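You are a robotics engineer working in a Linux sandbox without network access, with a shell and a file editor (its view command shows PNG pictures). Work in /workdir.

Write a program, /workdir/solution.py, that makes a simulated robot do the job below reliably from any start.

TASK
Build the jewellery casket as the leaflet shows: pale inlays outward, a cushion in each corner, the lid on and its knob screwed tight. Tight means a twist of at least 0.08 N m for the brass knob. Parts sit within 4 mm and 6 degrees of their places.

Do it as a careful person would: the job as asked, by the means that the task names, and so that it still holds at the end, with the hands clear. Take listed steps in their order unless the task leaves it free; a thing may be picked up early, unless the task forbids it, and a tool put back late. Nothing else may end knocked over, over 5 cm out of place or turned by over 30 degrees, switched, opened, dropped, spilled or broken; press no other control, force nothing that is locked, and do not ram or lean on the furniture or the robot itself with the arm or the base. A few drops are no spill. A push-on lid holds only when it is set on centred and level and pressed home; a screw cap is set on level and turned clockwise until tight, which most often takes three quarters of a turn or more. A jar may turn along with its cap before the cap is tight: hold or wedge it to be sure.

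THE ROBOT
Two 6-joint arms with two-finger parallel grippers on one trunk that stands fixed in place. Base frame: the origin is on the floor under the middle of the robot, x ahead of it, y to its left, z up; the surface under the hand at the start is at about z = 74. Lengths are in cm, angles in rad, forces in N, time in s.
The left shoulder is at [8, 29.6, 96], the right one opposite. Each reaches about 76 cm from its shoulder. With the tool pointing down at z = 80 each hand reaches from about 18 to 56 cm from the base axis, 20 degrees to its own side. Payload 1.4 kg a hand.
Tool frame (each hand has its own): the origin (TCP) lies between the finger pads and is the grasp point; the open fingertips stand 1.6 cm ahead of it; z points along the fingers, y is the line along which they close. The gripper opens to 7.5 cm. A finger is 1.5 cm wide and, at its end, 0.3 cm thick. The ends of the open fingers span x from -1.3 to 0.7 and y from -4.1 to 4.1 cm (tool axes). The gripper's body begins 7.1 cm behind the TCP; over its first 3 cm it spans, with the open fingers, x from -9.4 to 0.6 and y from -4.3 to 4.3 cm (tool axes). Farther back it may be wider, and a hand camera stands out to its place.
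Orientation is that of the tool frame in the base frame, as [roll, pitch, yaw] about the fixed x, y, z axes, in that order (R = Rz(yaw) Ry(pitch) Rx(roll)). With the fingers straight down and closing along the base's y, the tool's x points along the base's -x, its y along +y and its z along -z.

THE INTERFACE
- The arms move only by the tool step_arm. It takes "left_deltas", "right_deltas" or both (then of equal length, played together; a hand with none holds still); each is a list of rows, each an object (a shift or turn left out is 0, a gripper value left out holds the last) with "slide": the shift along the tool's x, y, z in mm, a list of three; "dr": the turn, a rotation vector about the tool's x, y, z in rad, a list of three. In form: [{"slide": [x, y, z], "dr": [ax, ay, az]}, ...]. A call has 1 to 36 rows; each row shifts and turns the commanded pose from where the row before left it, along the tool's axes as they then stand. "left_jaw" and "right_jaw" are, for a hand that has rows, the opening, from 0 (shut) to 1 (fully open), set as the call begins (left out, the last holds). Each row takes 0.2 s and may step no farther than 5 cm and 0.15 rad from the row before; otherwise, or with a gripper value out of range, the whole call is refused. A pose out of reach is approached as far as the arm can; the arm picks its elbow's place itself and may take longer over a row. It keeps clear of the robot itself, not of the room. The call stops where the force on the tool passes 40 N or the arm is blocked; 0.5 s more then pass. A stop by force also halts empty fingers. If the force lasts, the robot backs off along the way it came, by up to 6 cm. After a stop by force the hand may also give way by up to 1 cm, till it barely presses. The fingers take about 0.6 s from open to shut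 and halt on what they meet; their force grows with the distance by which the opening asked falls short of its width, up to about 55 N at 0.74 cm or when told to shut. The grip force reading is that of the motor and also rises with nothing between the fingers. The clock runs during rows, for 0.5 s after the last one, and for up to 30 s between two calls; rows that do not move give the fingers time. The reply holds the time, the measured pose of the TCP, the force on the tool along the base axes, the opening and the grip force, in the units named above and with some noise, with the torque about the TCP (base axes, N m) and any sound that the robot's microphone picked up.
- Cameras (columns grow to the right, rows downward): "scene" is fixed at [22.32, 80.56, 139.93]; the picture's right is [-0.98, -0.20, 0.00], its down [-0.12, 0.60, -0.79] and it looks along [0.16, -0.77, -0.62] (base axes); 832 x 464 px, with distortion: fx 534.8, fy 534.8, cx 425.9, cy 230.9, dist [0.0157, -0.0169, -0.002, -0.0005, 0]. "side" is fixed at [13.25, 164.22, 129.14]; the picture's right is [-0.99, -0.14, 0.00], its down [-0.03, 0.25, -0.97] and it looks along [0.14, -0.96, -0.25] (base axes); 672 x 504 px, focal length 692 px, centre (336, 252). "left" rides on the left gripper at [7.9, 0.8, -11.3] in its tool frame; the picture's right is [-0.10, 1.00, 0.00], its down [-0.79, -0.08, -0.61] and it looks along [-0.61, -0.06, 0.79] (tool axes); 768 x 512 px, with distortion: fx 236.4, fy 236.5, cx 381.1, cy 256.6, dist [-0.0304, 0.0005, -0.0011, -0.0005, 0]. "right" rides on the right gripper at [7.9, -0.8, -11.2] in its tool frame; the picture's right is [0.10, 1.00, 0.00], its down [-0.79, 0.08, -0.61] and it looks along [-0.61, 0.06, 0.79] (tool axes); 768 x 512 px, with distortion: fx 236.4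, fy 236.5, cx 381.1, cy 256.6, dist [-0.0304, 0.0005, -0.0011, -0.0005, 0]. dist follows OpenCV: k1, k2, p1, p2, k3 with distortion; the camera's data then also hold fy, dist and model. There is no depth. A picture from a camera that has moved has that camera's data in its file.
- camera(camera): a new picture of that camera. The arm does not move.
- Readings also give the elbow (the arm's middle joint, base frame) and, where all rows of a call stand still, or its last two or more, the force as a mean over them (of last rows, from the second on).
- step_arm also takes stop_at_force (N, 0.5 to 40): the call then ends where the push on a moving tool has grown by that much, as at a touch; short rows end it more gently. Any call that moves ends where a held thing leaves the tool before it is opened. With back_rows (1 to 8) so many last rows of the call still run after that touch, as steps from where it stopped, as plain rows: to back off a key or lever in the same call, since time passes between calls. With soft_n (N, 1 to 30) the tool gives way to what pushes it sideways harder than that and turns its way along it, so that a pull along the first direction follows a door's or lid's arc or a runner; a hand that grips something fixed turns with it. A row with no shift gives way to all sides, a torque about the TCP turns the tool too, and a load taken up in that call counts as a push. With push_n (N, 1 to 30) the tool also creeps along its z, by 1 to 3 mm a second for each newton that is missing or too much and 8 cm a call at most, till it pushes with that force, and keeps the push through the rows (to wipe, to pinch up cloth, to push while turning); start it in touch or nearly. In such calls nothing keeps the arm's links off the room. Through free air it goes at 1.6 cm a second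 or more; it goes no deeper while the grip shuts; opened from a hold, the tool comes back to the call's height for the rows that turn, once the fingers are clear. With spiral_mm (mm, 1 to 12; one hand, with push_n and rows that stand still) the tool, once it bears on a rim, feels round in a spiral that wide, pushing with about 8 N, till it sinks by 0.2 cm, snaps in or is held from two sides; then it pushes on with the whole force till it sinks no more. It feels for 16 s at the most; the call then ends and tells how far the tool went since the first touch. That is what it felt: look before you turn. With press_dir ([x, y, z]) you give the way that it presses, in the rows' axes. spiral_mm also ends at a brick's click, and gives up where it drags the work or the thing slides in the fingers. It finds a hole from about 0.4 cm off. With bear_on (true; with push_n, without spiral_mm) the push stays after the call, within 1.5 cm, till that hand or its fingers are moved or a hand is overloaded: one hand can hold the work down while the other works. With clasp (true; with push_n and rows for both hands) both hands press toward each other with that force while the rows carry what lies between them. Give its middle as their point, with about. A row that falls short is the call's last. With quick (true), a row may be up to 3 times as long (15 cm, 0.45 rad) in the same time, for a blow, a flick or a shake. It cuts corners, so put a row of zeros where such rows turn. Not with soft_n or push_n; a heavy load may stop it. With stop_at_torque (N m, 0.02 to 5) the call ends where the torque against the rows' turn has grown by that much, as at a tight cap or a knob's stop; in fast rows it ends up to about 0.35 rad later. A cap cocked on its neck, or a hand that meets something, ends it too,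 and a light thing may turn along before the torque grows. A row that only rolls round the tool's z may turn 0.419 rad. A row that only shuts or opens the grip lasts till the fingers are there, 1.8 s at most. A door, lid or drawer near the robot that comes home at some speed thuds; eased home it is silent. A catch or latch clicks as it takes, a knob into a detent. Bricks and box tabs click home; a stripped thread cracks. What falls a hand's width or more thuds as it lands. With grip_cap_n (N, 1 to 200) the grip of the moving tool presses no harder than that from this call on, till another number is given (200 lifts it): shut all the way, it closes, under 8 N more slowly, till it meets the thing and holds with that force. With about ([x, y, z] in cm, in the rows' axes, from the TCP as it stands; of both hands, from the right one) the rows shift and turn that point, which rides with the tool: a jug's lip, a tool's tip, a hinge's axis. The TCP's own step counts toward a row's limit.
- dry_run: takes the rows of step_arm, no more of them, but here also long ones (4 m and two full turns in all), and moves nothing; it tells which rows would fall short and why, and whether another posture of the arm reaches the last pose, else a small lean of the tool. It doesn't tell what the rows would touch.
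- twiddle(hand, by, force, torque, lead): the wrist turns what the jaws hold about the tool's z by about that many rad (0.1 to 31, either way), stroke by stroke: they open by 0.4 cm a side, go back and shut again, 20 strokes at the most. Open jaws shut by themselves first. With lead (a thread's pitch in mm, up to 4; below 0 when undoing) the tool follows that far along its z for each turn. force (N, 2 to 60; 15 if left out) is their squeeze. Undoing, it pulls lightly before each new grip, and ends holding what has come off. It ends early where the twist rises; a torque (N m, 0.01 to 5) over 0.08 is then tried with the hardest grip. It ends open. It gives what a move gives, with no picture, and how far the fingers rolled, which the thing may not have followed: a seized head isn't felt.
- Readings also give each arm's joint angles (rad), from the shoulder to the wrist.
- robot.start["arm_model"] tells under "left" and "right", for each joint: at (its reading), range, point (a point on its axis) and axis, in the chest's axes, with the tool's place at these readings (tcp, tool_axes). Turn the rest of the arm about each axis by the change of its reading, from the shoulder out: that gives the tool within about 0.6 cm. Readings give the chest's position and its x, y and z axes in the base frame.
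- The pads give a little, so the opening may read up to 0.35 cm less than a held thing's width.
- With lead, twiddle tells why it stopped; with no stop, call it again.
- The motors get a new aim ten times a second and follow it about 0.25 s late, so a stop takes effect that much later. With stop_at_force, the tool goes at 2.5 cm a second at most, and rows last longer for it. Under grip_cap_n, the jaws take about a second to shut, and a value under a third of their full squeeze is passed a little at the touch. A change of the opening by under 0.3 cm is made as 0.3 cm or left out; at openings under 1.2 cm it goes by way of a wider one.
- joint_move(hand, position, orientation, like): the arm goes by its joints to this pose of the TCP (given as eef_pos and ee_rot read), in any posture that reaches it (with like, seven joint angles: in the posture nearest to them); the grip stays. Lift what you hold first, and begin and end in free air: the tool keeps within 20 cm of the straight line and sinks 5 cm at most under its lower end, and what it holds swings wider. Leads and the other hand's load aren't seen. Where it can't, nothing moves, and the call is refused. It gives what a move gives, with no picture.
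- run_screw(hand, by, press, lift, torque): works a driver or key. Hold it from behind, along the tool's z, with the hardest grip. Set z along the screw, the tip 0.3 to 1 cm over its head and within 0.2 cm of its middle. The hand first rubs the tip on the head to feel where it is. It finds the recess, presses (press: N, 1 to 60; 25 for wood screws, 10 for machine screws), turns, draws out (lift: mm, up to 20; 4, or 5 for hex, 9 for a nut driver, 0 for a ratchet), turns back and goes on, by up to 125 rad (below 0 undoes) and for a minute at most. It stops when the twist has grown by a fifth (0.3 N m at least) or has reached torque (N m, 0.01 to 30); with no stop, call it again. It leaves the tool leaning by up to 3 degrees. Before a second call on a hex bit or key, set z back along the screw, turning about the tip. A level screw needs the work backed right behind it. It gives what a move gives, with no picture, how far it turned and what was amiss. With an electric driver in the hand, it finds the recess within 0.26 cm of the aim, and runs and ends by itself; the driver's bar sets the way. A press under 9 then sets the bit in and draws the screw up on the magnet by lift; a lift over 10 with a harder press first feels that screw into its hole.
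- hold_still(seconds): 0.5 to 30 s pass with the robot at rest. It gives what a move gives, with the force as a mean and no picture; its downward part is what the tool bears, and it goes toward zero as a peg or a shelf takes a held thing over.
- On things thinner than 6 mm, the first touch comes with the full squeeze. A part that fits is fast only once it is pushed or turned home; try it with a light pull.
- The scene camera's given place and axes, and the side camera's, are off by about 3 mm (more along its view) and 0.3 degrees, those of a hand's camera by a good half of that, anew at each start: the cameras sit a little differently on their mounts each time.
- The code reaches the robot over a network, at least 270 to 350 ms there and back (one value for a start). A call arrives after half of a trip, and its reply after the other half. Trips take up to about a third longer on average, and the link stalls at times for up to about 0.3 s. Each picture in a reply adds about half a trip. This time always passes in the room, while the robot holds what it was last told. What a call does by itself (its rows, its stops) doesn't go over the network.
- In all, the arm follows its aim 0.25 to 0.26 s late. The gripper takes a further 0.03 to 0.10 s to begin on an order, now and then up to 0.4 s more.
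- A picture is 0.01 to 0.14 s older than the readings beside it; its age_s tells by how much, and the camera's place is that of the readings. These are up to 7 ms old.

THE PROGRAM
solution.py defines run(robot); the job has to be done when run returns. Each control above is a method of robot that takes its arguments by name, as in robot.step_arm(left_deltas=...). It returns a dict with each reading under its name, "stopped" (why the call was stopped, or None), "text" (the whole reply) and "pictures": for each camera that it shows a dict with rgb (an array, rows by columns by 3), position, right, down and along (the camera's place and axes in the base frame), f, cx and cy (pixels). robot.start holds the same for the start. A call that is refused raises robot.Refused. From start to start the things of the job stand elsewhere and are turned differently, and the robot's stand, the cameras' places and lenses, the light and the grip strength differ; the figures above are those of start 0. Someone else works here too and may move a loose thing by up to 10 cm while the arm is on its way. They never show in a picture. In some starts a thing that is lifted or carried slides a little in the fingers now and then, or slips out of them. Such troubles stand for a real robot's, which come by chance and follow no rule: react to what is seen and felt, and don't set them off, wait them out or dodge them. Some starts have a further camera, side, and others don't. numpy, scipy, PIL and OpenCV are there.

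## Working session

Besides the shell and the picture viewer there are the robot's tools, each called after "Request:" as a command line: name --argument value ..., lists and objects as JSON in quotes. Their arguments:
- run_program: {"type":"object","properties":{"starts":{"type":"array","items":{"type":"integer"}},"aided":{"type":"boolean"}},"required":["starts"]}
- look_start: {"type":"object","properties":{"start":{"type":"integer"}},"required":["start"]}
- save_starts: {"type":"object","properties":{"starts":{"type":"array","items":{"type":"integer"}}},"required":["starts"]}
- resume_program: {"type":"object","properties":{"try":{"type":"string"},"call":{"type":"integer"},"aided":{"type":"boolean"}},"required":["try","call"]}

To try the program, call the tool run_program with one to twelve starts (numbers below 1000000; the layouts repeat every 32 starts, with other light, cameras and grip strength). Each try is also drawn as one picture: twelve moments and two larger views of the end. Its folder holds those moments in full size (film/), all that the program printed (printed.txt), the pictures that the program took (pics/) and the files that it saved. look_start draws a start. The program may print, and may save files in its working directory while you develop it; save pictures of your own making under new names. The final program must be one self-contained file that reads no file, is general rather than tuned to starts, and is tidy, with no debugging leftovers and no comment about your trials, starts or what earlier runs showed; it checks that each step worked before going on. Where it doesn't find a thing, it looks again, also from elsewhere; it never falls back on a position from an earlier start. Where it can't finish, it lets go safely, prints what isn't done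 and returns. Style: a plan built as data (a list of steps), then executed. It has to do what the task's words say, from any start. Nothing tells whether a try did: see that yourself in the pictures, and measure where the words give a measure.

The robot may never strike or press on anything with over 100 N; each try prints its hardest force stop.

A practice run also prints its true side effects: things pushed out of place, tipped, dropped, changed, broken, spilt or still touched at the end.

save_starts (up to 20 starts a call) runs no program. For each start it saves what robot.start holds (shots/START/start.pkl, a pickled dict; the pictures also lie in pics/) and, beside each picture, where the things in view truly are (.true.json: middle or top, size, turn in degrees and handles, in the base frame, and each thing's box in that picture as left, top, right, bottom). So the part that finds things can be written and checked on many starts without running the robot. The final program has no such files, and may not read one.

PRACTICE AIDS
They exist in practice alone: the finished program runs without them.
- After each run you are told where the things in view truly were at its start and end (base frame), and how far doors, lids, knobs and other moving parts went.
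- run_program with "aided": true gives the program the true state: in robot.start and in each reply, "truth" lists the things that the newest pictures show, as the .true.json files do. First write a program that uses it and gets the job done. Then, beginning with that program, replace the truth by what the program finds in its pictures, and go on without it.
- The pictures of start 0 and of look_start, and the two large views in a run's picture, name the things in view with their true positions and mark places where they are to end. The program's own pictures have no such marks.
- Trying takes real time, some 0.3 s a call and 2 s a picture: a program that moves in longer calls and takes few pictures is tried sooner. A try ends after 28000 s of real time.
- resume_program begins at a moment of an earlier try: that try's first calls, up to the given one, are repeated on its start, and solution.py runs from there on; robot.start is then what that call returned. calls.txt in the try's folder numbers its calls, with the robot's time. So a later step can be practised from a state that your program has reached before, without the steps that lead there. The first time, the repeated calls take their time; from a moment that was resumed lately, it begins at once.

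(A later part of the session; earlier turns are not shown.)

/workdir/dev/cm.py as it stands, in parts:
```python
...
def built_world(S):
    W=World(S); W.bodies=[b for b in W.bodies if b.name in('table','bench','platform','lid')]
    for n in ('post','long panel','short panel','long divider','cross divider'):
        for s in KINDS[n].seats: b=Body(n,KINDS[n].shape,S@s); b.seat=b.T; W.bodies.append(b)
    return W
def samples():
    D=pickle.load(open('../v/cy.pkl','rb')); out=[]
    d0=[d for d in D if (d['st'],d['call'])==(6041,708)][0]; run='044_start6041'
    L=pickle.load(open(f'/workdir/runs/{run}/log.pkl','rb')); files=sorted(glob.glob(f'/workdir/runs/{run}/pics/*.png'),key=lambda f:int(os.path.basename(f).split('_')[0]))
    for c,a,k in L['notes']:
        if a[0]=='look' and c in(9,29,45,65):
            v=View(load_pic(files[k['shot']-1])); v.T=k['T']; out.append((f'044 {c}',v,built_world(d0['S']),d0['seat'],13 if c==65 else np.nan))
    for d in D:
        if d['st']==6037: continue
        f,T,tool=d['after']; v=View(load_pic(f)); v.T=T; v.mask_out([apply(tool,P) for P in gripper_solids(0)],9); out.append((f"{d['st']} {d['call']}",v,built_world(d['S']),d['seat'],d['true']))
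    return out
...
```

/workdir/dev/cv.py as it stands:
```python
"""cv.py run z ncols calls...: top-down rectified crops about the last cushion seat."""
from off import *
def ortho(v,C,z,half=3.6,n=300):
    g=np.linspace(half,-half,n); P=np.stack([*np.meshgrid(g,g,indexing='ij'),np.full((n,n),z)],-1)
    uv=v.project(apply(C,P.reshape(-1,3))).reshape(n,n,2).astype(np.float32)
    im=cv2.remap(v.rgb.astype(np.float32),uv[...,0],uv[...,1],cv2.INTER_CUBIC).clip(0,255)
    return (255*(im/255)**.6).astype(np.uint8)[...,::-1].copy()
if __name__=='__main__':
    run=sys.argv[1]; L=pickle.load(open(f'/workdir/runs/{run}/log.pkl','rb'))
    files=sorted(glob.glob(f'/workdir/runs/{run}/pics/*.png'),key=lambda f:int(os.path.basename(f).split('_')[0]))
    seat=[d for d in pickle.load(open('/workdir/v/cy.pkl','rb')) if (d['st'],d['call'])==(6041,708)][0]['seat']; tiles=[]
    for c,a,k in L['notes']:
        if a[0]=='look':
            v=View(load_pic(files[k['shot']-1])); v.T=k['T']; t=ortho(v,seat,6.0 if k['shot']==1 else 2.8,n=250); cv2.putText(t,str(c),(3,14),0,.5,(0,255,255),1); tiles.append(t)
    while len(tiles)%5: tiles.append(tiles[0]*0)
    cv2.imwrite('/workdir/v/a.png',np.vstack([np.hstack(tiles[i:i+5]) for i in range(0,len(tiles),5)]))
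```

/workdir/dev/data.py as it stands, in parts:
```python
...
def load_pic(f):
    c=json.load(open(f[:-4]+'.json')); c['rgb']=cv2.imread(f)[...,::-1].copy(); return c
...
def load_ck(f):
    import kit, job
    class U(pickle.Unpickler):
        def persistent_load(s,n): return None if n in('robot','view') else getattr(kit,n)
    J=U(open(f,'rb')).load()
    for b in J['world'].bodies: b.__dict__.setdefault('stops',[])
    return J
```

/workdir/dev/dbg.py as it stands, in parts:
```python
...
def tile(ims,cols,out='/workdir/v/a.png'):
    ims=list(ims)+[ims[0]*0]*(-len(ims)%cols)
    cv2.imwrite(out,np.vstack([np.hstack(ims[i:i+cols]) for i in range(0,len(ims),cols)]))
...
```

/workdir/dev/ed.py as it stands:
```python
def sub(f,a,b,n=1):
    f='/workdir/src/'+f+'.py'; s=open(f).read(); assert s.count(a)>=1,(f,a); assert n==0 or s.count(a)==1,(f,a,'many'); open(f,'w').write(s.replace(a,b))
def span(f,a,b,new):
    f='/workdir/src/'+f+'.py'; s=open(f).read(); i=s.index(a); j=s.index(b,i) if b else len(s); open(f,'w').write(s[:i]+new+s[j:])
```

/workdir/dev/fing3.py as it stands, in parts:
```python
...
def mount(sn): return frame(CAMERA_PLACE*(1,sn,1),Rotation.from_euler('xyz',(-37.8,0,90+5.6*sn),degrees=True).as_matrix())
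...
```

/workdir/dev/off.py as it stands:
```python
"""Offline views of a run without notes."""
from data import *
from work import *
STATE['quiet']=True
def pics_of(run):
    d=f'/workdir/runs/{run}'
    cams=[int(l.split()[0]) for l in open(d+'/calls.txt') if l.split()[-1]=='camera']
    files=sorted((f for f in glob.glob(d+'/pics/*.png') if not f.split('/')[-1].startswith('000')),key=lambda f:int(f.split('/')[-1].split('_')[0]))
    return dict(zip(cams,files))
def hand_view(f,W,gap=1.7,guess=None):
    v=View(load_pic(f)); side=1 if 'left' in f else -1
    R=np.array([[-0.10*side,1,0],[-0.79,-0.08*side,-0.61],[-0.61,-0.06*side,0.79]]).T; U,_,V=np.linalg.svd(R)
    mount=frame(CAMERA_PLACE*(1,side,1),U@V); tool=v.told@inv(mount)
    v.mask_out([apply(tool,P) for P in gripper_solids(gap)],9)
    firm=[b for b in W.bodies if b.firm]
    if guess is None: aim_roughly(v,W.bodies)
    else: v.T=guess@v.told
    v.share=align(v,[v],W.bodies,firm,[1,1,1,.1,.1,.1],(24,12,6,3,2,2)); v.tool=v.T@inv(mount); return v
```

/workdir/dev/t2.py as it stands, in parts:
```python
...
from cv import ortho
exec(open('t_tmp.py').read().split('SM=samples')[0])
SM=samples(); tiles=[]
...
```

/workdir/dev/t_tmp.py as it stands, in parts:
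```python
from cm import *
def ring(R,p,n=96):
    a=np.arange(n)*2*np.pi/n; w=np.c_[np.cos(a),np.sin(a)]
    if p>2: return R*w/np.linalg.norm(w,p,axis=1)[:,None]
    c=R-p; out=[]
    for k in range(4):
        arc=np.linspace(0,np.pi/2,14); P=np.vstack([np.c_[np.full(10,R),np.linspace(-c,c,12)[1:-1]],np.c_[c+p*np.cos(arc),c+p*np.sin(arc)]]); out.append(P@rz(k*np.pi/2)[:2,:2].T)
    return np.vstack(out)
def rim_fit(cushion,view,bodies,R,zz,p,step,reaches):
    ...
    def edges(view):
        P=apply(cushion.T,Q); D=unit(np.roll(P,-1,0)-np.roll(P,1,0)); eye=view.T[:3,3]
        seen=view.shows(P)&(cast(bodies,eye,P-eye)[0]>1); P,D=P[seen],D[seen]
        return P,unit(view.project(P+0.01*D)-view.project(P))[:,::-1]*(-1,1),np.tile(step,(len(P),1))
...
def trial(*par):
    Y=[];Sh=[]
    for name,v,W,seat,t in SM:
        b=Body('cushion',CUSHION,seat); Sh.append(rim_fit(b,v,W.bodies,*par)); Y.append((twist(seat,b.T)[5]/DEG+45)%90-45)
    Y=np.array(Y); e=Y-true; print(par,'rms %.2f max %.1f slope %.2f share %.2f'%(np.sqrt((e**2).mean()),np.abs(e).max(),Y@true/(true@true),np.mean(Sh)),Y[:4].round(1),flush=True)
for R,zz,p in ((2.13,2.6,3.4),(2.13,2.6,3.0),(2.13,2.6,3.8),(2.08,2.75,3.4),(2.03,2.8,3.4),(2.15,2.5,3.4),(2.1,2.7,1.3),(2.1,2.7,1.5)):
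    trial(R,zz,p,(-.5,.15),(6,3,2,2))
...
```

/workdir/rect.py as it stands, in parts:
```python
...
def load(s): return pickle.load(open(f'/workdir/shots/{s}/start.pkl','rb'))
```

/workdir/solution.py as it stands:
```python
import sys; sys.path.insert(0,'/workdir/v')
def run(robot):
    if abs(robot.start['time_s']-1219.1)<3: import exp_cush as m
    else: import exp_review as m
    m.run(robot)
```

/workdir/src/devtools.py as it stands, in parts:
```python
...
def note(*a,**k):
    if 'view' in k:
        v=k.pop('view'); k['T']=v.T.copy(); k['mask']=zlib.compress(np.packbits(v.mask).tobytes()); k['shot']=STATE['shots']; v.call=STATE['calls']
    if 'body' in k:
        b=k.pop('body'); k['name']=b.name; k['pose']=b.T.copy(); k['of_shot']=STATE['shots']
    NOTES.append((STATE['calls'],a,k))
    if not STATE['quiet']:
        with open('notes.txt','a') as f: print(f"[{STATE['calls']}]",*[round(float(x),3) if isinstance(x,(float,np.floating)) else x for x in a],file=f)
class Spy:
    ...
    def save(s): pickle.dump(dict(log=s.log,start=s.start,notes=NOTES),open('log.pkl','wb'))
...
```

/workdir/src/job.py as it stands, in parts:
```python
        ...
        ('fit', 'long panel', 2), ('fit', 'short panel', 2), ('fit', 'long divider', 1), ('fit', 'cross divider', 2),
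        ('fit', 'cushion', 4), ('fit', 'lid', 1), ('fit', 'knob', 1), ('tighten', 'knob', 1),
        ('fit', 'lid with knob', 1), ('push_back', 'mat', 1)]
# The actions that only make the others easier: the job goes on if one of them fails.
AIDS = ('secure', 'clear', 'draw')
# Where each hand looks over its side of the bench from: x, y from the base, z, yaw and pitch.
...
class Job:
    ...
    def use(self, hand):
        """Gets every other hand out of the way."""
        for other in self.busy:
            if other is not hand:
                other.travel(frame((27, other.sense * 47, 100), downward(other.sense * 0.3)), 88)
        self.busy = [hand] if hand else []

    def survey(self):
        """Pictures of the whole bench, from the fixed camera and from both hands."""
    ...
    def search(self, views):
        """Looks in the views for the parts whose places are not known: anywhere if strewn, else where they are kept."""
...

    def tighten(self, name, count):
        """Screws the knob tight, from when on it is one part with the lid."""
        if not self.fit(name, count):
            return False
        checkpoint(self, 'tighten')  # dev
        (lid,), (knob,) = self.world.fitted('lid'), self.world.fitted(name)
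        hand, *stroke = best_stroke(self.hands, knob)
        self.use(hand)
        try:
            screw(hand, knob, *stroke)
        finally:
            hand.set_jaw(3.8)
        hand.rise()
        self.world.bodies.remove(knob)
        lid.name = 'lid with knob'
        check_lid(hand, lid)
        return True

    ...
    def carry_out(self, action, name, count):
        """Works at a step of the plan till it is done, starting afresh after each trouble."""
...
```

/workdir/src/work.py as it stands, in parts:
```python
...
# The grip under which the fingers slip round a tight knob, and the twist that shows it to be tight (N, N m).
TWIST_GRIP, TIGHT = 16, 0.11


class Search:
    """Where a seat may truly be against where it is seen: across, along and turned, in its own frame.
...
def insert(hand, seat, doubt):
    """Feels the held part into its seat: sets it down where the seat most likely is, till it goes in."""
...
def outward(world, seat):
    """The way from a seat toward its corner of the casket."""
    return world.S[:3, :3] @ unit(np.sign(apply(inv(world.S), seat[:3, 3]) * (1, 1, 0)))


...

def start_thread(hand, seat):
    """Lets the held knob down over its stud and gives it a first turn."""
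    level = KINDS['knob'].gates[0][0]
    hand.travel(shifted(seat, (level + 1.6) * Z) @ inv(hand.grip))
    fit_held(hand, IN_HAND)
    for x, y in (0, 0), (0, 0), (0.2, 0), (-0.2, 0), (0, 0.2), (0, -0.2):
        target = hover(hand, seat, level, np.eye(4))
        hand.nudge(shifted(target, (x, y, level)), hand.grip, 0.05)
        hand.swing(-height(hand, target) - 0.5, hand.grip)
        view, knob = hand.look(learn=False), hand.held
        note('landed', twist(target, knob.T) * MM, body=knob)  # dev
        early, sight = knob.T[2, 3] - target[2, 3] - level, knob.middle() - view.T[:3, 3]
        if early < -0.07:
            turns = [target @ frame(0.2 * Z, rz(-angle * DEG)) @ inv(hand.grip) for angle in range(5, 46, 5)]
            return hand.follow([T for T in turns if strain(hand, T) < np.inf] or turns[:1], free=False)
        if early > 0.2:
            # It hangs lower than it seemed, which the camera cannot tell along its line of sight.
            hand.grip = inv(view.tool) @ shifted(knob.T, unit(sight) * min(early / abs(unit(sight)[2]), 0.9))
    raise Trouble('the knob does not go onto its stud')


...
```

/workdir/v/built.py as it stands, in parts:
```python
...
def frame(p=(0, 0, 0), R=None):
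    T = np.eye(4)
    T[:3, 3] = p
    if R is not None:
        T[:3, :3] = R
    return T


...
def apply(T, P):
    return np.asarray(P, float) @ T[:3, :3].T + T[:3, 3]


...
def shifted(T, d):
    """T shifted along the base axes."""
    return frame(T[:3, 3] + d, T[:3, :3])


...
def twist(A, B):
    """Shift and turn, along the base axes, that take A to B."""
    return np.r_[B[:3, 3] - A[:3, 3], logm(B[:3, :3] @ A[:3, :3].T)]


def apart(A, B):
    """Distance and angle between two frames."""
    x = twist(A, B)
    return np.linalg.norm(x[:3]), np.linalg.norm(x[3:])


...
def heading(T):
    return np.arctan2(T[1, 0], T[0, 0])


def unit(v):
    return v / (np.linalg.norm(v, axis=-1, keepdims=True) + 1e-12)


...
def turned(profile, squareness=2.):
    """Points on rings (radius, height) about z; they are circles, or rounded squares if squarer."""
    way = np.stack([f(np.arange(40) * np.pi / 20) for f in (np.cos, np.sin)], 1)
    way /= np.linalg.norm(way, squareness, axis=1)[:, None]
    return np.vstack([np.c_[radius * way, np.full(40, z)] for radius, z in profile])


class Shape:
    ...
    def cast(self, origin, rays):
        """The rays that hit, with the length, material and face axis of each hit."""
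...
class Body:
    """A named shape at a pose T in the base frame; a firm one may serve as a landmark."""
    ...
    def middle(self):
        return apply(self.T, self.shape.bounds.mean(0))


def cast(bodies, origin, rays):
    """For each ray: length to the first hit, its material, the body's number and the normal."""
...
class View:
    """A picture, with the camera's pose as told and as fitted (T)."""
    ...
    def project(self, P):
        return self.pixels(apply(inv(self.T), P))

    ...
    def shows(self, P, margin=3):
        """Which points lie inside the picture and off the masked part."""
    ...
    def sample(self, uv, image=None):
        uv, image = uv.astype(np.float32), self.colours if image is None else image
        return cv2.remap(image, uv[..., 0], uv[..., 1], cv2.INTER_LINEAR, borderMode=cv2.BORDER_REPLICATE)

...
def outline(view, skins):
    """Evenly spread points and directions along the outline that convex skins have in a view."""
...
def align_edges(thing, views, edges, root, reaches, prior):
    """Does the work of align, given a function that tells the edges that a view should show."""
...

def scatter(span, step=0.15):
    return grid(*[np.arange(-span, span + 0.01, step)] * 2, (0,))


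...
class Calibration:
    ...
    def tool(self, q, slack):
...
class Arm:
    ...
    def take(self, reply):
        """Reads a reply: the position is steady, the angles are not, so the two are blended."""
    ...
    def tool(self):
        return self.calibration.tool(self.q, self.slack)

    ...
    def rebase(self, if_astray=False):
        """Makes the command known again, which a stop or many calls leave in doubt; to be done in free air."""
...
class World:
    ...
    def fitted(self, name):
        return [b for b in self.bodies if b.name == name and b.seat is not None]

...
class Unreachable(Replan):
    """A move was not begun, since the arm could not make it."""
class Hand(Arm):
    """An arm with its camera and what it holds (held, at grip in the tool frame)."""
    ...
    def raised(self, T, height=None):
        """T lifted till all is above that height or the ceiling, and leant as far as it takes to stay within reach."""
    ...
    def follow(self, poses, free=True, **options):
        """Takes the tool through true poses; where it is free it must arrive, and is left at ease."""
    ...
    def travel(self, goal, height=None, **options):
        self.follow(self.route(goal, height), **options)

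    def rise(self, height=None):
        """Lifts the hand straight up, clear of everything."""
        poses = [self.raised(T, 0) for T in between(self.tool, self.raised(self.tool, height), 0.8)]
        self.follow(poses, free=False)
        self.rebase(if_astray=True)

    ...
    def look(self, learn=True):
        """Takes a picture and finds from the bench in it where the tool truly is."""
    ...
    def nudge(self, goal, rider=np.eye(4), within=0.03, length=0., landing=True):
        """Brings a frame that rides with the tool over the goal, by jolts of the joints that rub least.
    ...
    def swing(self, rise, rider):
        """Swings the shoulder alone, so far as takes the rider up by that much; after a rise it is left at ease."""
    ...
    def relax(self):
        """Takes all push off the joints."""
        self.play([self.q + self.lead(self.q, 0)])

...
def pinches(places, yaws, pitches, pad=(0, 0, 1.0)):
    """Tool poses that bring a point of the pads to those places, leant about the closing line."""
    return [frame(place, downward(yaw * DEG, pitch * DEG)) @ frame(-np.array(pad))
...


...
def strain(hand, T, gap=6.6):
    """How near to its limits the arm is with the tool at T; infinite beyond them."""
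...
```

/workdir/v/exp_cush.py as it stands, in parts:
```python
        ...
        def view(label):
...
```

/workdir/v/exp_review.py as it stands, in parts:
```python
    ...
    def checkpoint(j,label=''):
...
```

View /workdir/v/a.png

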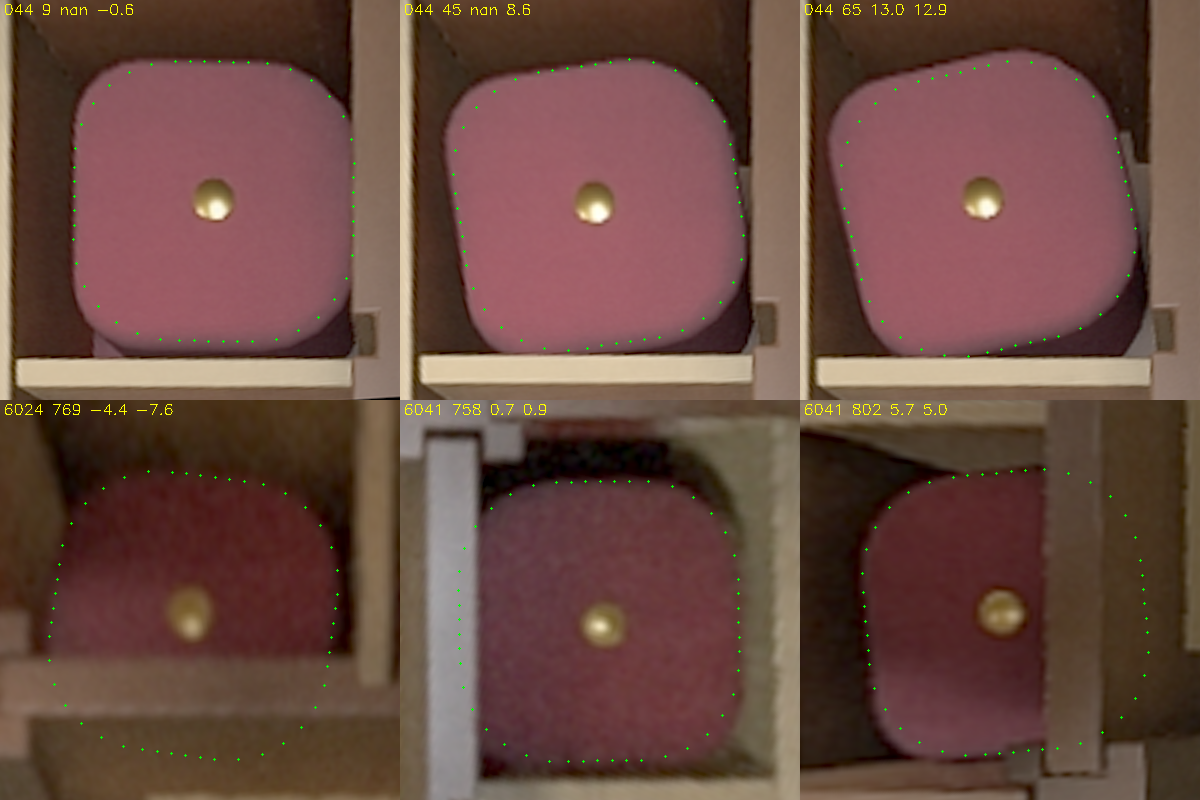

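```bash
cd /workdir/dev && python - <<'E'
s=open('t_tmp.py').read()
s=s.replace("seen=view.shows(P)&(cast(bodies,eye,P-eye)[0]>1); P","seen=view.shows(P)&(cast(bodies,eye,P-eye)[0]>1)&((np.cross(D,Z)*(eye-P)).sum(1)<LIM[0]); P").replace("def ring","LIM=[0.7]\ndef ring")
s=s[:s.index("for R,zz,p in")]+'''for R,zz,p in ((2.15,2.5,1.0),(2.15,2.5,1.15),(2.15,2.5,1.3),(2.15,2.5,3.5),(2.15,2.5,4),(2.15,2.5,4.5),(2.1,2.7,1.15),(2.1,2.7,4)):
    trial(R,zz,p,(-.5,.15),(6,3,2,2))
for step in ((-.3,0.),(-.3,.2),(-.8,.2)): trial(2.15,2.5,1.15,step,(6,3,2,2))
for LIM[0] in (0,2,4): trial(2.15,2.5,1.15,(-.5,.15),(6,3,2,2))
'''
open('t_tmp.py','w').write(s)
E
python t_tmp.py
```

```text
(2.15, 2.5, 1.0, (-0.5, 0.15), (6, 3, 2, 2)) rms 3.00 max 11.4 slope 0.62 share 0.70 [-0.6 -0.3  7.8 12.2]
(2.15, 2.5, 1.15, (-0.5, 0.15), (6, 3, 2, 2)) rms 1.94 max 6.1 slope 0.90 share 0.74 [-1.3 -0.2  8.1 12.1]
(2.15, 2.5, 1.3, (-0.5, 0.15), (6, 3, 2, 2)) rms 1.69 max 5.2 slope 0.87 share 0.75 [-1.8 -1.4  8.2 12.3]
(2.15, 2.5, 3.5, (-0.5, 0.15), (6, 3, 2, 2)) rms 1.60 max 5.7 slope 0.85 share 0.76 [-1.4 -1.   7.3 11.7]
(2.15, 2.5, 4, (-0.5, 0.15), (6, 3, 2, 2)) rms 2.25 max 8.2 slope 0.73 share 0.77 [-1.5 -0.7  7.6 11.9]
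(2.15, 2.5, 4.5, (-0.5, 0.15), (6, 3, 2, 2)) rms 1.80 max 6.3 slope 0.94 share 0.75 [-1.2 -0.5  8.  11.9]
(2.1, 2.7, 1.15, (-0.5, 0.15), (6, 3, 2, 2)) rms 1.44 max 4.6 slope 0.95 share 0.79 [-1.  -0.3  8.1 12.5]
(2.1, 2.7, 4, (-0.5, 0.15), (6, 3, 2, 2)) rms 1.84 max 5.9 slope 0.80 share 0.80 [-1.5 -0.9  7.6 11.3]
(2.15, 2.5, 1.15, (-0.3, 0.0), (6, 3, 2, 2)) rms 1.83 max 5.7 slope 0.78 share 0.65 [-1.4 -0.2  8.1 12.1]
(2.15, 2.5, 1.15, (-0.3, 0.2), (6, 3, 2, 2)) rms 2.18 max 6.9 slope 0.74 share 0.79 [-1.3 -0.2  8.1 12.1]
(2.15, 2.5, 1.15, (-0.8, 0.2), (6, 3, 2, 2)) rms 1.84 max 6.8 slope 0.87 share 0.70 [-1.3 -0.3  8.1 12.1]
(2.15, 2.5, 1.15, (-0.5, 0.15), (6, 3, 2, 2)) rms 1.94 max 6.1 slope 0.90 share 0.74 [-1.3 -0.3  8.  12. ]
(2.15, 2.5, 1.15, (-0.5, 0.15), (6, 3, 2, 2)) rms 1.96 max 6.1 slope 0.94 share 0.73 [-2.2 -0.3  8.  12. ]
(2.15, 2.5, 1.15, (-0.5, 0.15), (6, 3, 2, 2)) rms 1.84 max 4.0 slope 0.93 share 0.71 [-2.7 -0.3  7.9 12.1]
```

```bash
cd /workdir/dev && cat > t2.py <<'E'
from cm import *
exec(open('t_tmp.py').read().split('def rim_fit')[0])
def fit(view,seat,bodies,R,zz,p,d,k0,lim):
    r,g,b=np.moveaxis(view.colours,-1,0); m=np.log((r-2*g+b).clip(0)+k0)
    Q=np.c_[ring(R,p),np.zeros(96)]; N=np.cross(unit(np.roll(Q,-1,0)-np.roll(Q,1,0)),Z); Q=Q+zz*Z; eye=view.T[:3,3]; T=seat
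    for step,turn,n in ((0.07,3,15),(0.03,1,4),(0.012,0.3,4)):
        best=[]
        for yaw in np.arange(-n,n+1)*turn*DEG:
            A=T@frame(R=rz(yaw)); P,M=apply(A,Q),N@A[:3,:3].T
            ok=view.shows(P)&(cast(bodies,eye,P-eye)[0]>1)&((M*(eye-P)).sum(1)<lim)
            sh=scatter(6*step,step); P,M=P[ok]+sh[:,None],M[ok]
            s=(view.sample(view.project(P-d*M),m)-view.sample(view.project(P+d*M),m)).sum(1)/(ok.sum()+5); best.append((s.max(),ok.sum(),shifted(A,sh[s.argmax()])))
        s,c,T=max(best,key=lambda f:f[0])
    return T,s,c
SM=samples(); SM=[(n,v,W,s,{'044 9':0,'044 29':0,'044 45':8}.get(n,t)) for n,v,W,s,t in SM]; SM=[s for s in SM if np.isfinite(s[4])]; true=np.array([s[4] for s in SM])
def trial(*par,show=False):
    Y=[];Sh=[]
    for name,v,W,seat,t in SM:
        T,s,c=fit(v,seat,W.bodies,*par); Sh.append(s); Y.append((twist(seat,T)[5]/DEG+45)%90-45)
        if show: print(name,round(t,1),round(Y[-1],1),round(s,2),c,(twist(seat,T)[:2]*10).round(1))
    Y=np.array(Y); e=Y-true; print(par,'rms %.2f max %.1f slope %.2f score %.2f'%(np.sqrt((e**2).mean()),np.abs(e).max(),Y@true/(true@true),np.mean(Sh)),Y[:4].round(1),flush=True)
if __name__=='__main__':
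    for par in ((2.1,2.7,1.15,.09,15,.7),(2.15,2.5,1.15,.09,15,.7),(2.1,2.7,4,.09,15,.7),(2.1,2.7,1.15,.09,40,.7),(2.1,2.7,1.15,.14,15,.7),(2.1,2.7,1.15,.09,15,3)): trial(*par)
E
time python t2.py
```

```text
(2.1, 2.7, 1.15, 0.09, 15, 0.7) rms 2.45 max 5.8 slope 0.81 score 0.46 [-1.3 -1.3  7.4 11. ]
(2.15, 2.5, 1.15, 0.09, 15, 0.7) rms 2.29 max 6.9 slope 0.82 score 0.46 [-1.7  0.   7.3 11.7]
(2.1, 2.7, 4, 0.09, 15, 0.7) rms 2.30 max 6.2 slope 0.86 score 0.46 [-1.4 -1.4  6.9  9.3]
(2.1, 2.7, 1.15, 0.09, 40, 0.7) rms 2.25 max 5.6 slope 0.82 score 0.26 [-1.6 -1.3  7.3 11.6]
(2.1, 2.7, 1.15, 0.14, 15, 0.7) rms 2.17 max 5.1 slope 0.79 score 0.64 [-1.  -1.3  7.3 11.4]
(2.1, 2.7, 1.15, 0.09, 15, 3) rms 2.07 max 5.8 slope 0.83 score 0.46 [-1.3  0.3  7.4 11.3]
real	0m24.589s
user	0m24.585s
sys	0m0.163s
```

```bash
cd /workdir
cd dev && cat > e_tmp.py <<'E'
from ed import *
sub('find','''def scatter(span, step=0.15):''','''def onto_rim(cushion, view, bodies):
    """Fits a seated cushion by the rim of its top to a view from above; gives the share of the rim that matches."""
    def edges(view):
        P, D = outline(view, [apply(cushion.T, turned([(2.1, CUSHION_TALL - 0.1)], 4))])
        seen = view.shows(P) & (cast(others, eye, P - eye)[0] > 1)
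        normal = unit(view.project(P + 0.01 * D) - view.project(P))[:, ::-1] * (1, -1)
        return P[seen], normal[seen], np.tile((-0.5, 0.15), (seen.sum(), 1))

    others, eye, fits = [b for b in bodies if b is not cushion], view.T[:3, 3], []
    root = np.diag(1 / np.array([0.3, 0.3, 0.01, 0.003, 0.003, 0.5]))
    for cushion.T in (cushion.seat @ frame(R=rz(yaw * DEG)) for yaw in (0, -10, 10, -22, 22)):
        fits.append((align_edges(cushion, [view], edges, root, (6, 3, 2, 2), cushion.T), cushion.T))
    (share, _), cushion.T = max(fits, key=lambda fit: fit[0][1])
    note('rim', [(f[0][1], round(heading(inv(cushion.seat) @ f[1]) / DEG, 1)) for f in fits], share, twist(cushion.seat, cushion.T) * MM, body=cushion)  # dev
    return share


def scatter(span, step=0.15):''')
sub('work','''def start_thread(hand, seat):''','''def askew(hand, cushion):
    """Looks straight down on a seated cushion; gives the angle by which it is turned, if that shows."""
    eye = apply(cushion.seat, (CUSHION_TALL + 17) * Z)
    poses = pinches([eye], range(-180, 180, 30), (-10, 0), hand.mount[:3, 3] - 1.2 * X)
    hand.travel(hand.raised(min(poses, key=lambda T: min(strain(hand, T), 99) + apart(hand.tool, T)[1])), jaw=TIPS_APART)
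    view = hand.look()
    shows = view.sure and onto_rim(cushion, view, hand.world.bodies) > 0.5
    return heading(inv(cushion.seat) @ cushion.T) * shows


def best_twirl(hands, cushion, angle):
    """The hand that best turns a seated cushion so far with its fingertips, and the poses that it goes through."""
    world, options = hands[0].world, []
    top = apply(cushion.T, CUSHION_TALL * Z) - 0.2 * outward(world, cushion.seat)
    cloud = world.cloud(top, [cushion], 20)
    for T in pinches([np.zeros(3)], range(-180, 180, 15), range(0, 31, 5), (0.1, 0, 1.6)):
        poses = [frame(top, rz(turn)) @ T for turn in np.linspace(0, angle, 7)]
        room = min(world.room(pose, TIPS_APART, TIPS_APART, cloud)[0] for pose in poses[::6])
        options += [(max(strain(hand, shifted(pose, z * Z)) for pose in poses[::6] for z in (0, 2))
                     + 60 * (1 + T[2, 2]) + (0.6 / room) ** 2, hand, poses) for hand in hands if room > 0.12]
    cost, hand, poses = min(options, key=lambda option: option[0], default=(np.inf, None, None))
    if np.isinf(cost):
        raise Unreachable('no hand can turn the cushion')
    note('twirl', cost, hand.side, angle / DEG, Rotation.from_matrix(poses[0][:3, :3] @ DOWN).as_euler('xyz') / DEG)  # dev
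    return hand, poses


def twirl(hand, poses):
    """Sets the tips of the open fingers down at the first pose, and bears lightly on them through the others."""
    hand.rebase()
    hand.travel(hand.raised(poses[0]), jaw=TIPS_APART)
    hand.look()
    hand.go(shifted(poses[0], 0.8 * Z), step=0.6)
    hand.look()
    hand.nudge(poses[0], within=0.05)
    hand.swing(poses[0][2, 3] - hand.tool[2, 3] - 0.3, np.eye(4))
    start, hand.load = hand.tool, -2 * Z
    note('bearing', twist(poses[0], start) * MM, hand.force)  # dev
    try:
        hand.follow([shifted(T @ inv(poses[0]) @ start, -0.15 * Z) for T in poses], free=False)
    finally:
        hand.load = np.zeros(3)
    note('twirled', twist(poses[0], hand.tool) * MM, hand.force)  # dev
    hand.relax()
    hand.rise()


def start_thread(hand, seat):''')
sub('work','''TWIST_GRIP, TIGHT = 16, 0.11
''','''TWIST_GRIP, TIGHT = 16, 0.11
# The opening at which the fingertips stand on a cushion's top, and the angle within which a cushion lies square.
TIPS_APART, SQUARE_ENOUGH = 2.8, 3.5 * DEG
''')
sub('job','''        ('fit', 'cushion', 4), ('fit', 'lid', 1), ('fit', 'knob', 1), ('tighten', 'knob', 1),
''','''        ('fit', 'cushion', 4), ('square', 'cushion', 4), ('fit', 'lid', 1), ('fit', 'knob', 1), ('tighten', 'knob', 1),
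''')
sub('job','''# The actions that only make the others easier: the job goes on if one of them fails.
AIDS = ('secure', 'clear', 'draw')''','''# The actions that no later one depends on: the job goes on if one of them fails.
AIDS = ('secure', 'clear', 'draw', 'square')''')
sub('job','''    def tighten(self, name, count):''','''    def square(self, name, _):
        """Looks at each seated cushion, and turns one that lies askew; it follows the fingers only part of the way."""
        checkpoint(self, 'square')  # dev
        for cushion in self.world.fitted(name):
            hand, gain = min(self.hands, key=lambda hand: np.linalg.norm(hand.chain.base - cushion.middle())), 1.5
            self.use(hand)
            angle = askew(hand, cushion)
            for _ in range(6):
                if abs(angle) < SQUARE_ENOUGH:
                    break
                turn, before = np.clip(-gain * angle, -0.45, 0.45), angle
                hand, poses = best_twirl(self.hands, cushion, turn)
                self.use(hand)
                twirl(hand, poses)
                angle = askew(hand, cushion)
                gain = 1 / np.clip((angle - before) / turn, 0.3, 1)
            else:
                print(f'A cushion lies {abs(angle) / DEG:.0f} degrees askew.')
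        return True

    def tighten(self, name, count):''')
E
python e_tmp.py && cd .. && cat > v/exp_sq.py <<'E'
import sys,pickle; sys.path.insert(0,'/workdir/src'); sys.path.insert(0,'/workdir/v')
from job import *
from exp_cush import built_world
def run(robot):
    now=robot.start; robot=Spy(robot); robot.start=pickle.load(open('/workdir/shots/6041/start.pkl','rb'))
    try:
        d=[d for d in pickle.load(open('/workdir/v/cy.pkl','rb')) if (d['st'],d['call'])==(6041,708)][0]
        W=built_world(d['S']); seat=d['seat']; L,h=Hand(robot,'left',W),Hand(robot,'right',W); L.take(now); h.take(now)
        h.look(learn=False); h.take(robot.step_arm(right_deltas=[{}]*4,right_jaw=5.5/7.5))
        up=h.tool[:3,:3].T@Z; h.take(robot.step_arm(right_deltas=[{'slide':(8*up).tolist()}]*7)); h.rebase(); L.rebase(); h.look()
        c=Body('cushion',CUSHION,seat); c.seat=seat; W.bodies.append(c)
        J=Job(robot); J.world,J.hands,J.busy=W,[L,h],[h]
        J.search(J.survey()); J.carry_out('fit','cushion',4)
        note('PHASE look'); J.square('cushion',4)
        note('PHASE spoil')
        for c,a in zip(W.fitted('cushion'),(-24,24,14,-18)):
            hand,poses=best_twirl(J.hands,c,a*DEG); J.use(hand); twirl(hand,poses)
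        note('PHASE square'); J.carry_out('square','cushion',4); J.use(None)
    except Exception:
        import traceback; note('CRASH',traceback.format_exc())
    robot.save()
E
cp v/exp_sq.py solution.py && python -c "import solution" && cd dev && cat > t3.py <<'E'
from cm import *
import job,time
for name,v,W,seat,t in samples()[:4]:
    b=Body('cushion',CUSHION,seat); b.seat=seat; print(name,onto_rim(b,v,W.bodies+[b]),(twist(seat,b.T)*MM).round(1))
J=load_ck('/workdir/runs/039_start5020/ck0736.pkl'); W=J['world']; STATE['quiet']=True
for c in W.fitted('cushion'):
    t=time.time(); best_twirl(J['hands'],c,0.4); print(apply(inv(W.S),c.T[:3,3]).round(1),NOTES[-1][1],round(time.time()-t,1))
    for hand in J['hands']:
        eye=apply(c.seat,(CUSHION_TALL+17)*Z); P=pinches([eye],range(-180,180,30),(-10,0),hand.mount[:3,3]-1.2*X); s=[strain(hand,T) for T in P]; T=P[int(np.argmin(s))]
        print('  ',hand.side,round(min(s),1),np.isfinite(s).sum(),(apply(hand.raised(T),hand.mount[:3,3])-eye).round(1))
E
python t3.py
```

```text
044 9 0.5306122448979592 [-0.2 -1.3  0.   0.  -0.  -2.3]
044 29 0.6595744680851063 [-1.8 -0.9  0.   0.  -0.  -0.8]
044 45 0.5306122448979592 [-0.9  0.4  0.  -0.   0.   4.4]
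044 65 0.574468085106383 [-0.   2.3  0.   0.  -0.  10.4]
[ 2.7 -5.2 76.7] ('twirl', np.float64(13.624505042276384), 'left', 22.91831180523293, array([  0., -25., -75.])) 0.5
   left 0.4 6 [1.  0.6 1. ]
   right 1.2 1 [ 1.  -0.6  1. ]
[-2.7 -5.2 76.7] ('twirl', np.float64(23.139031100168243), 'left', 22.91831180523293, array([ 0.,  0., 45.])) 0.5
   left 0.2 8 [-0.6 -1.   1. ]
   right 0.3 4 [ 1.  -0.6  1. ]
[ 2.7  5.2 76.7] ('twirl', np.float64(12.809554385307344), 'left', 22.91831180523293, array([ -0., -25.,  60.])) 0.5
   left 0.1 8 [0.6 1.  1. ]
   right inf 0 [ 0.7 -0.6  1.2]
```

```bash
cd /workdir/dev && cat > e_tmp.py <<'E'
from ed import *
span('find',"        seen = view.shows(P) & (cast(others","        return P[seen], normal[seen]",'''        uv = view.project(P)
        normal = unit(view.project(P + 0.01 * D) - uv)[:, ::-1] * (1, -1)
        sheer = ((view.project(P - Z) - uv) * normal).sum(1) < 0.6
        seen = sheer & view.shows(P) & (cast(others, eye, P - eye)[0] > 1)
''')
sub('work',"- 0.2 * outward(world, cushion.seat)","- 0.3 * outward(world, cushion.seat)")
sub('work',"(0.6 / room) ** 2, hand, poses) for hand in hands if room > 0.12]","(0.35 / room) ** 2, hand, poses) for hand in hands if room > 0.08]")
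sub('work',"TIPS_APART, SQUARE_ENOUGH = 2.8,","TIPS_APART, SQUARE_ENOUGH = 2.7,")
E
python e_tmp.py; python t3.py | grep -v "^  "
```

```text
044 9 0.7857142857142857 [-0.2 -1.5 -0.   0.  -0.  -1.4]
044 29 0.8928571428571429 [-1.8 -0.8 -0.   0.  -0.  -0.9]
044 45 0.6363636363636364 [-0.7  0.7  0.   0.  -0.   7. ]
044 65 0.7419354838709677 [ 0.   2.4  0.  -0.   0.  10.2]
[ 2.7 -5.2 76.7] ('twirl', np.float64(6.36915467697943), 'left', 22.91831180523293, array([  0., -20., -75.])) 0.6
[-2.7 -5.2 76.7] ('twirl', np.float64(4.615497922149953), 'left', 22.91831180523293, array([-0., -5., 45.])) 0.6
[ 2.7  5.2 76.7] ('twirl', np.float64(2.8310354966575804), 'left', 22.91831180523293, array([   0.,    0., -120.])) 0.6
```

Request:
resume_program --try "041_start6041" --call 722

```text
start 6041: the program ran to its end; ended at 1773 s after 329 calls; force stops 0; side effects: none; picture: runs/046_start6041/film.png
truly, at the start (base frame, cm): corner post middle [44.7, 37.2, 78.2], turned -179.0 degrees; corner post middle [50.8, -14.7, 78.2], turned 39.0 degrees; corner post middle [68.6, -7.5, 78.2], turned 75.0 degrees; corner post middle [38.7, 14.6, 77.1], turned 19.0 degrees; long side panel middle [68.4, 29.5, 77.6], turned -90.0 degrees; long side panel middle [64.1, 29.5, 77.6], turned -90.0 degrees; short end panel middle [59.8, 29.5, 77.6], turned -90.0 degrees; short end panel middle [55.5, 29.5, 77.6], turned -90.0 degrees; long divider middle [51.2, 29.5, 76.8], turned -90.0 degrees; cross divider middle [46.9, 29.5, 76.8], turned -90.0 degrees; cross divider middle [42.6, 29.5, 76.8], turned -90.0 degrees; red velvet cushion middle [37.3, -8.5, 75.9], turned 102.0 degrees; red velvet cushion middle [52.1, -24.5, 76.5], turned -94.0 degrees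; red velvet cushion middle [38.1, 2.9, 76.1], turned 108.0 degrees; red velvet cushion middle [50.9, -31.1, 76.5], turned -43.0 degrees; casket lid middle [63.7, -20.0, 77.5], turned -90.0 degrees
truly, at the end (base frame, cm): corner post middle [39.7, 18.5, 78.6], turned 90.0 degrees; corner post middle [51.0, 2.5, 78.6], turned -90.0 degrees; corner post middle [39.8, 2.5, 78.6], turned -180.0 degrees; corner post middle [51.0, 18.5, 78.6], turned 0.0 degrees; long side panel middle [51.0, 10.6, 79.2], turned 90.0 degrees; long side panel middle [39.7, 10.5, 79.2], turned -90.0 degrees; short end panel middle [45.4, 2.5, 79.2], turned 0.0 degrees; short end panel middle [45.3, 18.6, 79.2], turned -180.0 degrees; long divider middle [45.3, 10.6, 78.4], turned -90.0 degrees; cross divider middle [45.3, 8.0, 78.4], turned 0.0 degrees; cross divider middle [45.3, 13.1, 78.4], turned 0.0 degrees; red velvet cushion middle [42.4, 15.7, 78.1], turned 0.0 degrees; red velvet cushion middle [42.6, 5.2, 78.1], turned 3.0 degrees; red velvet cushion middle [48.2, 15.6, 78.1], turned 85.0 degrees; red velvet cushion middle [48.4, 5.5, 78.1], turned -91.0 degrees; casket lid middle [49.2, -14.5, 77.5], turned -90.0 degrees
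```

```bash
cd /workdir; d=$(ls -d runs/046_*); grep "PHASE\|rim\|twirl\|bearing\|TROUBLE\|CRASH\|dropping" $d/notes.txt | cut -c1-190
```

```text
[69] dropping [ 2.02  0.95 37.46  0.65 -0.54  0.03] [0.7  0.71 0.  ]
[112] dropping [-1.47 -2.01 32.14 -0.57  1.28 -0.15] [-0.7  -0.71  0.  ]
[151] dropping [-3.03  1.75 29.45  0.68  1.49  0.3 ] [-0.71  0.7   0.  ]
[161] PHASE look
[164] rim [(np.int64(29), np.float64(-5.7)), (np.int64(32), np.float64(-6.4)), (np.int64(30), np.float64(-4.9)), (np.int64(31), np.float64(-7.2)), (np.int64(7), np.float64(18.0))] 0.653 [ 1.
[164] twirl 9.361 left 9.671 [  0. -25. -60.]
[173] bearing [ 0.51 -0.69  2.21  0.02  0.21 -0.22] [-4.3  1.5  4.4]
[174] twirled [ 0.49 -1.55  2.62  0.23 -0.16  8.77] [ 7.3 -3.   0.4]
[180] rim [(np.int64(30), np.float64(-1.7)), (np.int64(28), np.float64(-4.2)), (np.int64(31), np.float64(-1.6)), (np.int64(26), np.float64(-7.3)), (np.int64(12), np.float64(12.8))] 0.633 [ 2
[183] rim [(np.int64(31), np.float64(-0.0)), (np.int64(29), np.float64(-0.1)), (np.int64(29), np.float64(0.0)), (np.int64(17), np.float64(-10.4)), (np.int64(10), np.float64(13.4))] 0.633 [-3
[186] rim [(np.int64(33), np.float64(-0.4)), (np.int64(31), np.float64(-3.0)), (np.int64(32), np.float64(-0.0)), (np.int64(26), np.float64(-5.2)), (np.int64(12), np.float64(15.3))] 0.673 [-1
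[189] rim [(np.int64(31), np.float64(-2.3)), (np.int64(27), np.float64(-2.6)), (np.int64(33), np.float64(-1.4)), (np.int64(17), np.float64(-16.3)), (np.int64(9), np.float64(16.2))] 0.673 [ 0
[189] PHASE spoil
[189] twirl 19.126 left -24.0 [  0. -25. -45.]
[197] bearing [-0.93  0.01  2.1   0.16  0.61 -0.34] [-5.7  2.6  4.8]
[198] twirled [ -2.79   5.     1.23   0.85   1.64 -23.77] [-9.9  3.1  4.2]
[201] twirl 5.111 left 24.0 [ -0.  -5. -30.]
[209] bearing [-0.69 -0.01  0.34  0.13  0.62  0.02] [-0.2  0.2  3.5]
[210] twirled [ 1.91 -0.04  0.08 -0.06 -0.29 23.81] [ 7.4 -2.4  1.1]
[213] twirl 5.687 left 14.0 [ 0.  0. 45.]
[222] bearing [-0.04  0.44 -0.28  0.19  0.27  0.13] [-4.9  2.6  2.7]
[223] twirled [ 0.54 -0.77 -0.42 -0.37  0.07 13.81] [ 5.3 -3.2  0.3]
[226] twirl 3.502 left -18.0 [  0.   0. -90.]
[235] bearing [-1.64  0.54 -0.19  0.46  0.67 -0.1 ] [-4.4  2.6  3.9]
[236] twirled [  0.22   1.86  -0.59   1.1    0.24 -17.57] [ 9.9 -2.8  0.5]
[239] PHASE square
[242] rim [(np.int64(26), np.float64(-2.4)), (np.int64(29), np.float64(-6.7)), (np.int64(27), np.float64(-1.3)), (np.int64(27), np.float64(-8.0)), (np.int64(17), np.float64(10.8))] 0.592 [ 2
[242] twirl 11.897 left 10.045 [  0. -30. -75.]
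[256] bearing [-0.11 -0.24  2.04  0.31  0.31 -0.14] [-1.5  1.5  3.2]
[257] twirled [-0.79 -0.62  2.31  0.35  0.07  9.23] [ 7.6 -2.4  1.3]
[263] rim [(np.int64(28), np.float64(2.5)), (np.int64(23), np.float64(-3.3)), (np.int64(34), np.float64(3.6)), (np.int64(19), np.float64(-9.3)), (np.int64(28), np.float64(6.6))] 0.694 [ 2.88
[263] twirl 13.903 left -3.603 [  0. -30. -75.]
[272] bearing [ 0.02  0.15  1.61  0.41  0.43 -0.02] [-5.   2.1  3.7]
[273] twirled [ 0.72  0.8   1.29  0.54  0.46 -3.19] [-9.3  3.2  3.4]
[279] rim [(np.int64(30), np.float64(0.3)), (np.int64(23), np.float64(-4.8)), (np.int64(29), np.float64(1.9)), (np.int64(20), np.float64(-8.2)), (np.int64(15), np.float64(11.0))] 0.612 [ 3.0
[282] rim [(np.int64(19), np.float64(5.5)), (np.int64(14), np.float64(-5.7)), (np.int64(29), np.float64(11.7)), (np.int64(14), np.float64(-13.9)), (np.int64(23), np.float64(15.3))] 0.592 [-2
[282] twirl 6.102 left -17.613 [  0.  -5. -15.]
[296] bearing [-0.33 -0.04  0.09  0.2   0.44 -0.05] [-1.2  0.4  4.4]
[297] twirled [ -1.71  -0.81   0.24   0.15   0.49 -17.39] [ 7.4 -2.5  0.9]
[303] rim [(np.int64(29), np.float64(3.6)), (np.int64(28), np.float64(3.4)), (np.int64(28), np.float64(3.6)), (np.int64(12), np.float64(-7.9)), (np.int64(28), np.float64(4.6))] 0.592 [-2.09 
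[303] twirl 3.919 left -7.713 [0. 0. 0.]
[314] bearing [-0.24 -0.41 -0.06  0.22  0.3  -0.05] [-1.6  0.3  2.3]
[315] twirled [-1.14  0.07 -0.37  0.29  0.42 -7.44] [-10.1   4.2   3. ]
[321] rim [(np.int64(29), np.float64(3.2)), (np.int64(26), np.float64(-1.3)), (np.int64(27), np.float64(3.7)), (np.int64(26), np.float64(-1.7)), (np.int64(16), np.float64(11.9))] 0.592 [-2.4
[324] rim [(np.int64(36), np.float64(1.9)), (np.int64(37), np.float64(1.7)), (np.int64(35), np.float64(2.0)), (np.int64(30), np.float64(-2.2)), (np.int64(35), np.float64(2.6))] 0.755 [-0.87 
[327] rim [(np.int64(22), np.float64(-6.8)), (np.int64(21), np.float64(-6.7)), (np.int64(20), np.float64(5.3)), (np.int64(23), np.float64(-7.0)), (np.int64(20), np.float64(7.2))] 0.469 [ 0.9
```

```bash
cd /workdir/dev && cat > rv.py <<'E'
"""rv.py run: the top views of cushions with the fitted rim."""
from off import *
from cv import ortho
from cm import built_world
def rims(run):
    L=pickle.load(open(f'/workdir/runs/{run}/log.pkl','rb')); files=sorted(glob.glob(f'/workdir/runs/{run}/pics/*.png'),key=lambda f:int(os.path.basename(f).split('_')[0]))
    S=[d for d in pickle.load(open('/workdir/v/cy.pkl','rb')) if (d['st'],d['call'])==(6041,708)][0]['S']; out=[]
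    for c,a,k in L['notes']:
        if a[0]=='look': last=k
        if a[0]=='rim':
            v=View(load_pic(files[last['shot']-1])); v.T=last['T']; v.mask=np.unpackbits(np.frombuffer(zlib.decompress(last['mask']),np.uint8))[:v.h*v.w].reshape(v.h,v.w)>0
            seat=min((S@s for s in KINDS['cushion'].seats),key=lambda T:apart(T,k['pose'])[0]); out.append((c,v,built_world(S),seat,k['pose']))
    return out
def draw(v,seat,T,label,n=250):
    im=ortho(v,seat,2.7,3.0,n); h=(n-1)/2
    for x,y,_ in apply(inv(seat)@T,turned([(2.1,0)],4)): cv2.circle(im,(round(h-y/3*h),round(h-x/3*h)),1,(0,255,0),-1)
    cv2.putText(im,f'{label} {(twist(seat,T)[5]/DEG+45)%90-45:.1f}',(3,14),0,.5,(0,255,255),1); return im
def sheet(tiles,nc=5):
    while len(tiles)%nc: tiles.append(tiles[0]*0)
    cv2.imwrite('/workdir/v/a.png',np.vstack([np.hstack(tiles[i:i+nc]) for i in range(0,len(tiles),nc)]))
if __name__=='__main__': sheet([draw(v,seat,T,c) for c,v,W,seat,T in rims(sys.argv[1])])
E
python rv.py 046_start6041
```

```text
(no output)
```

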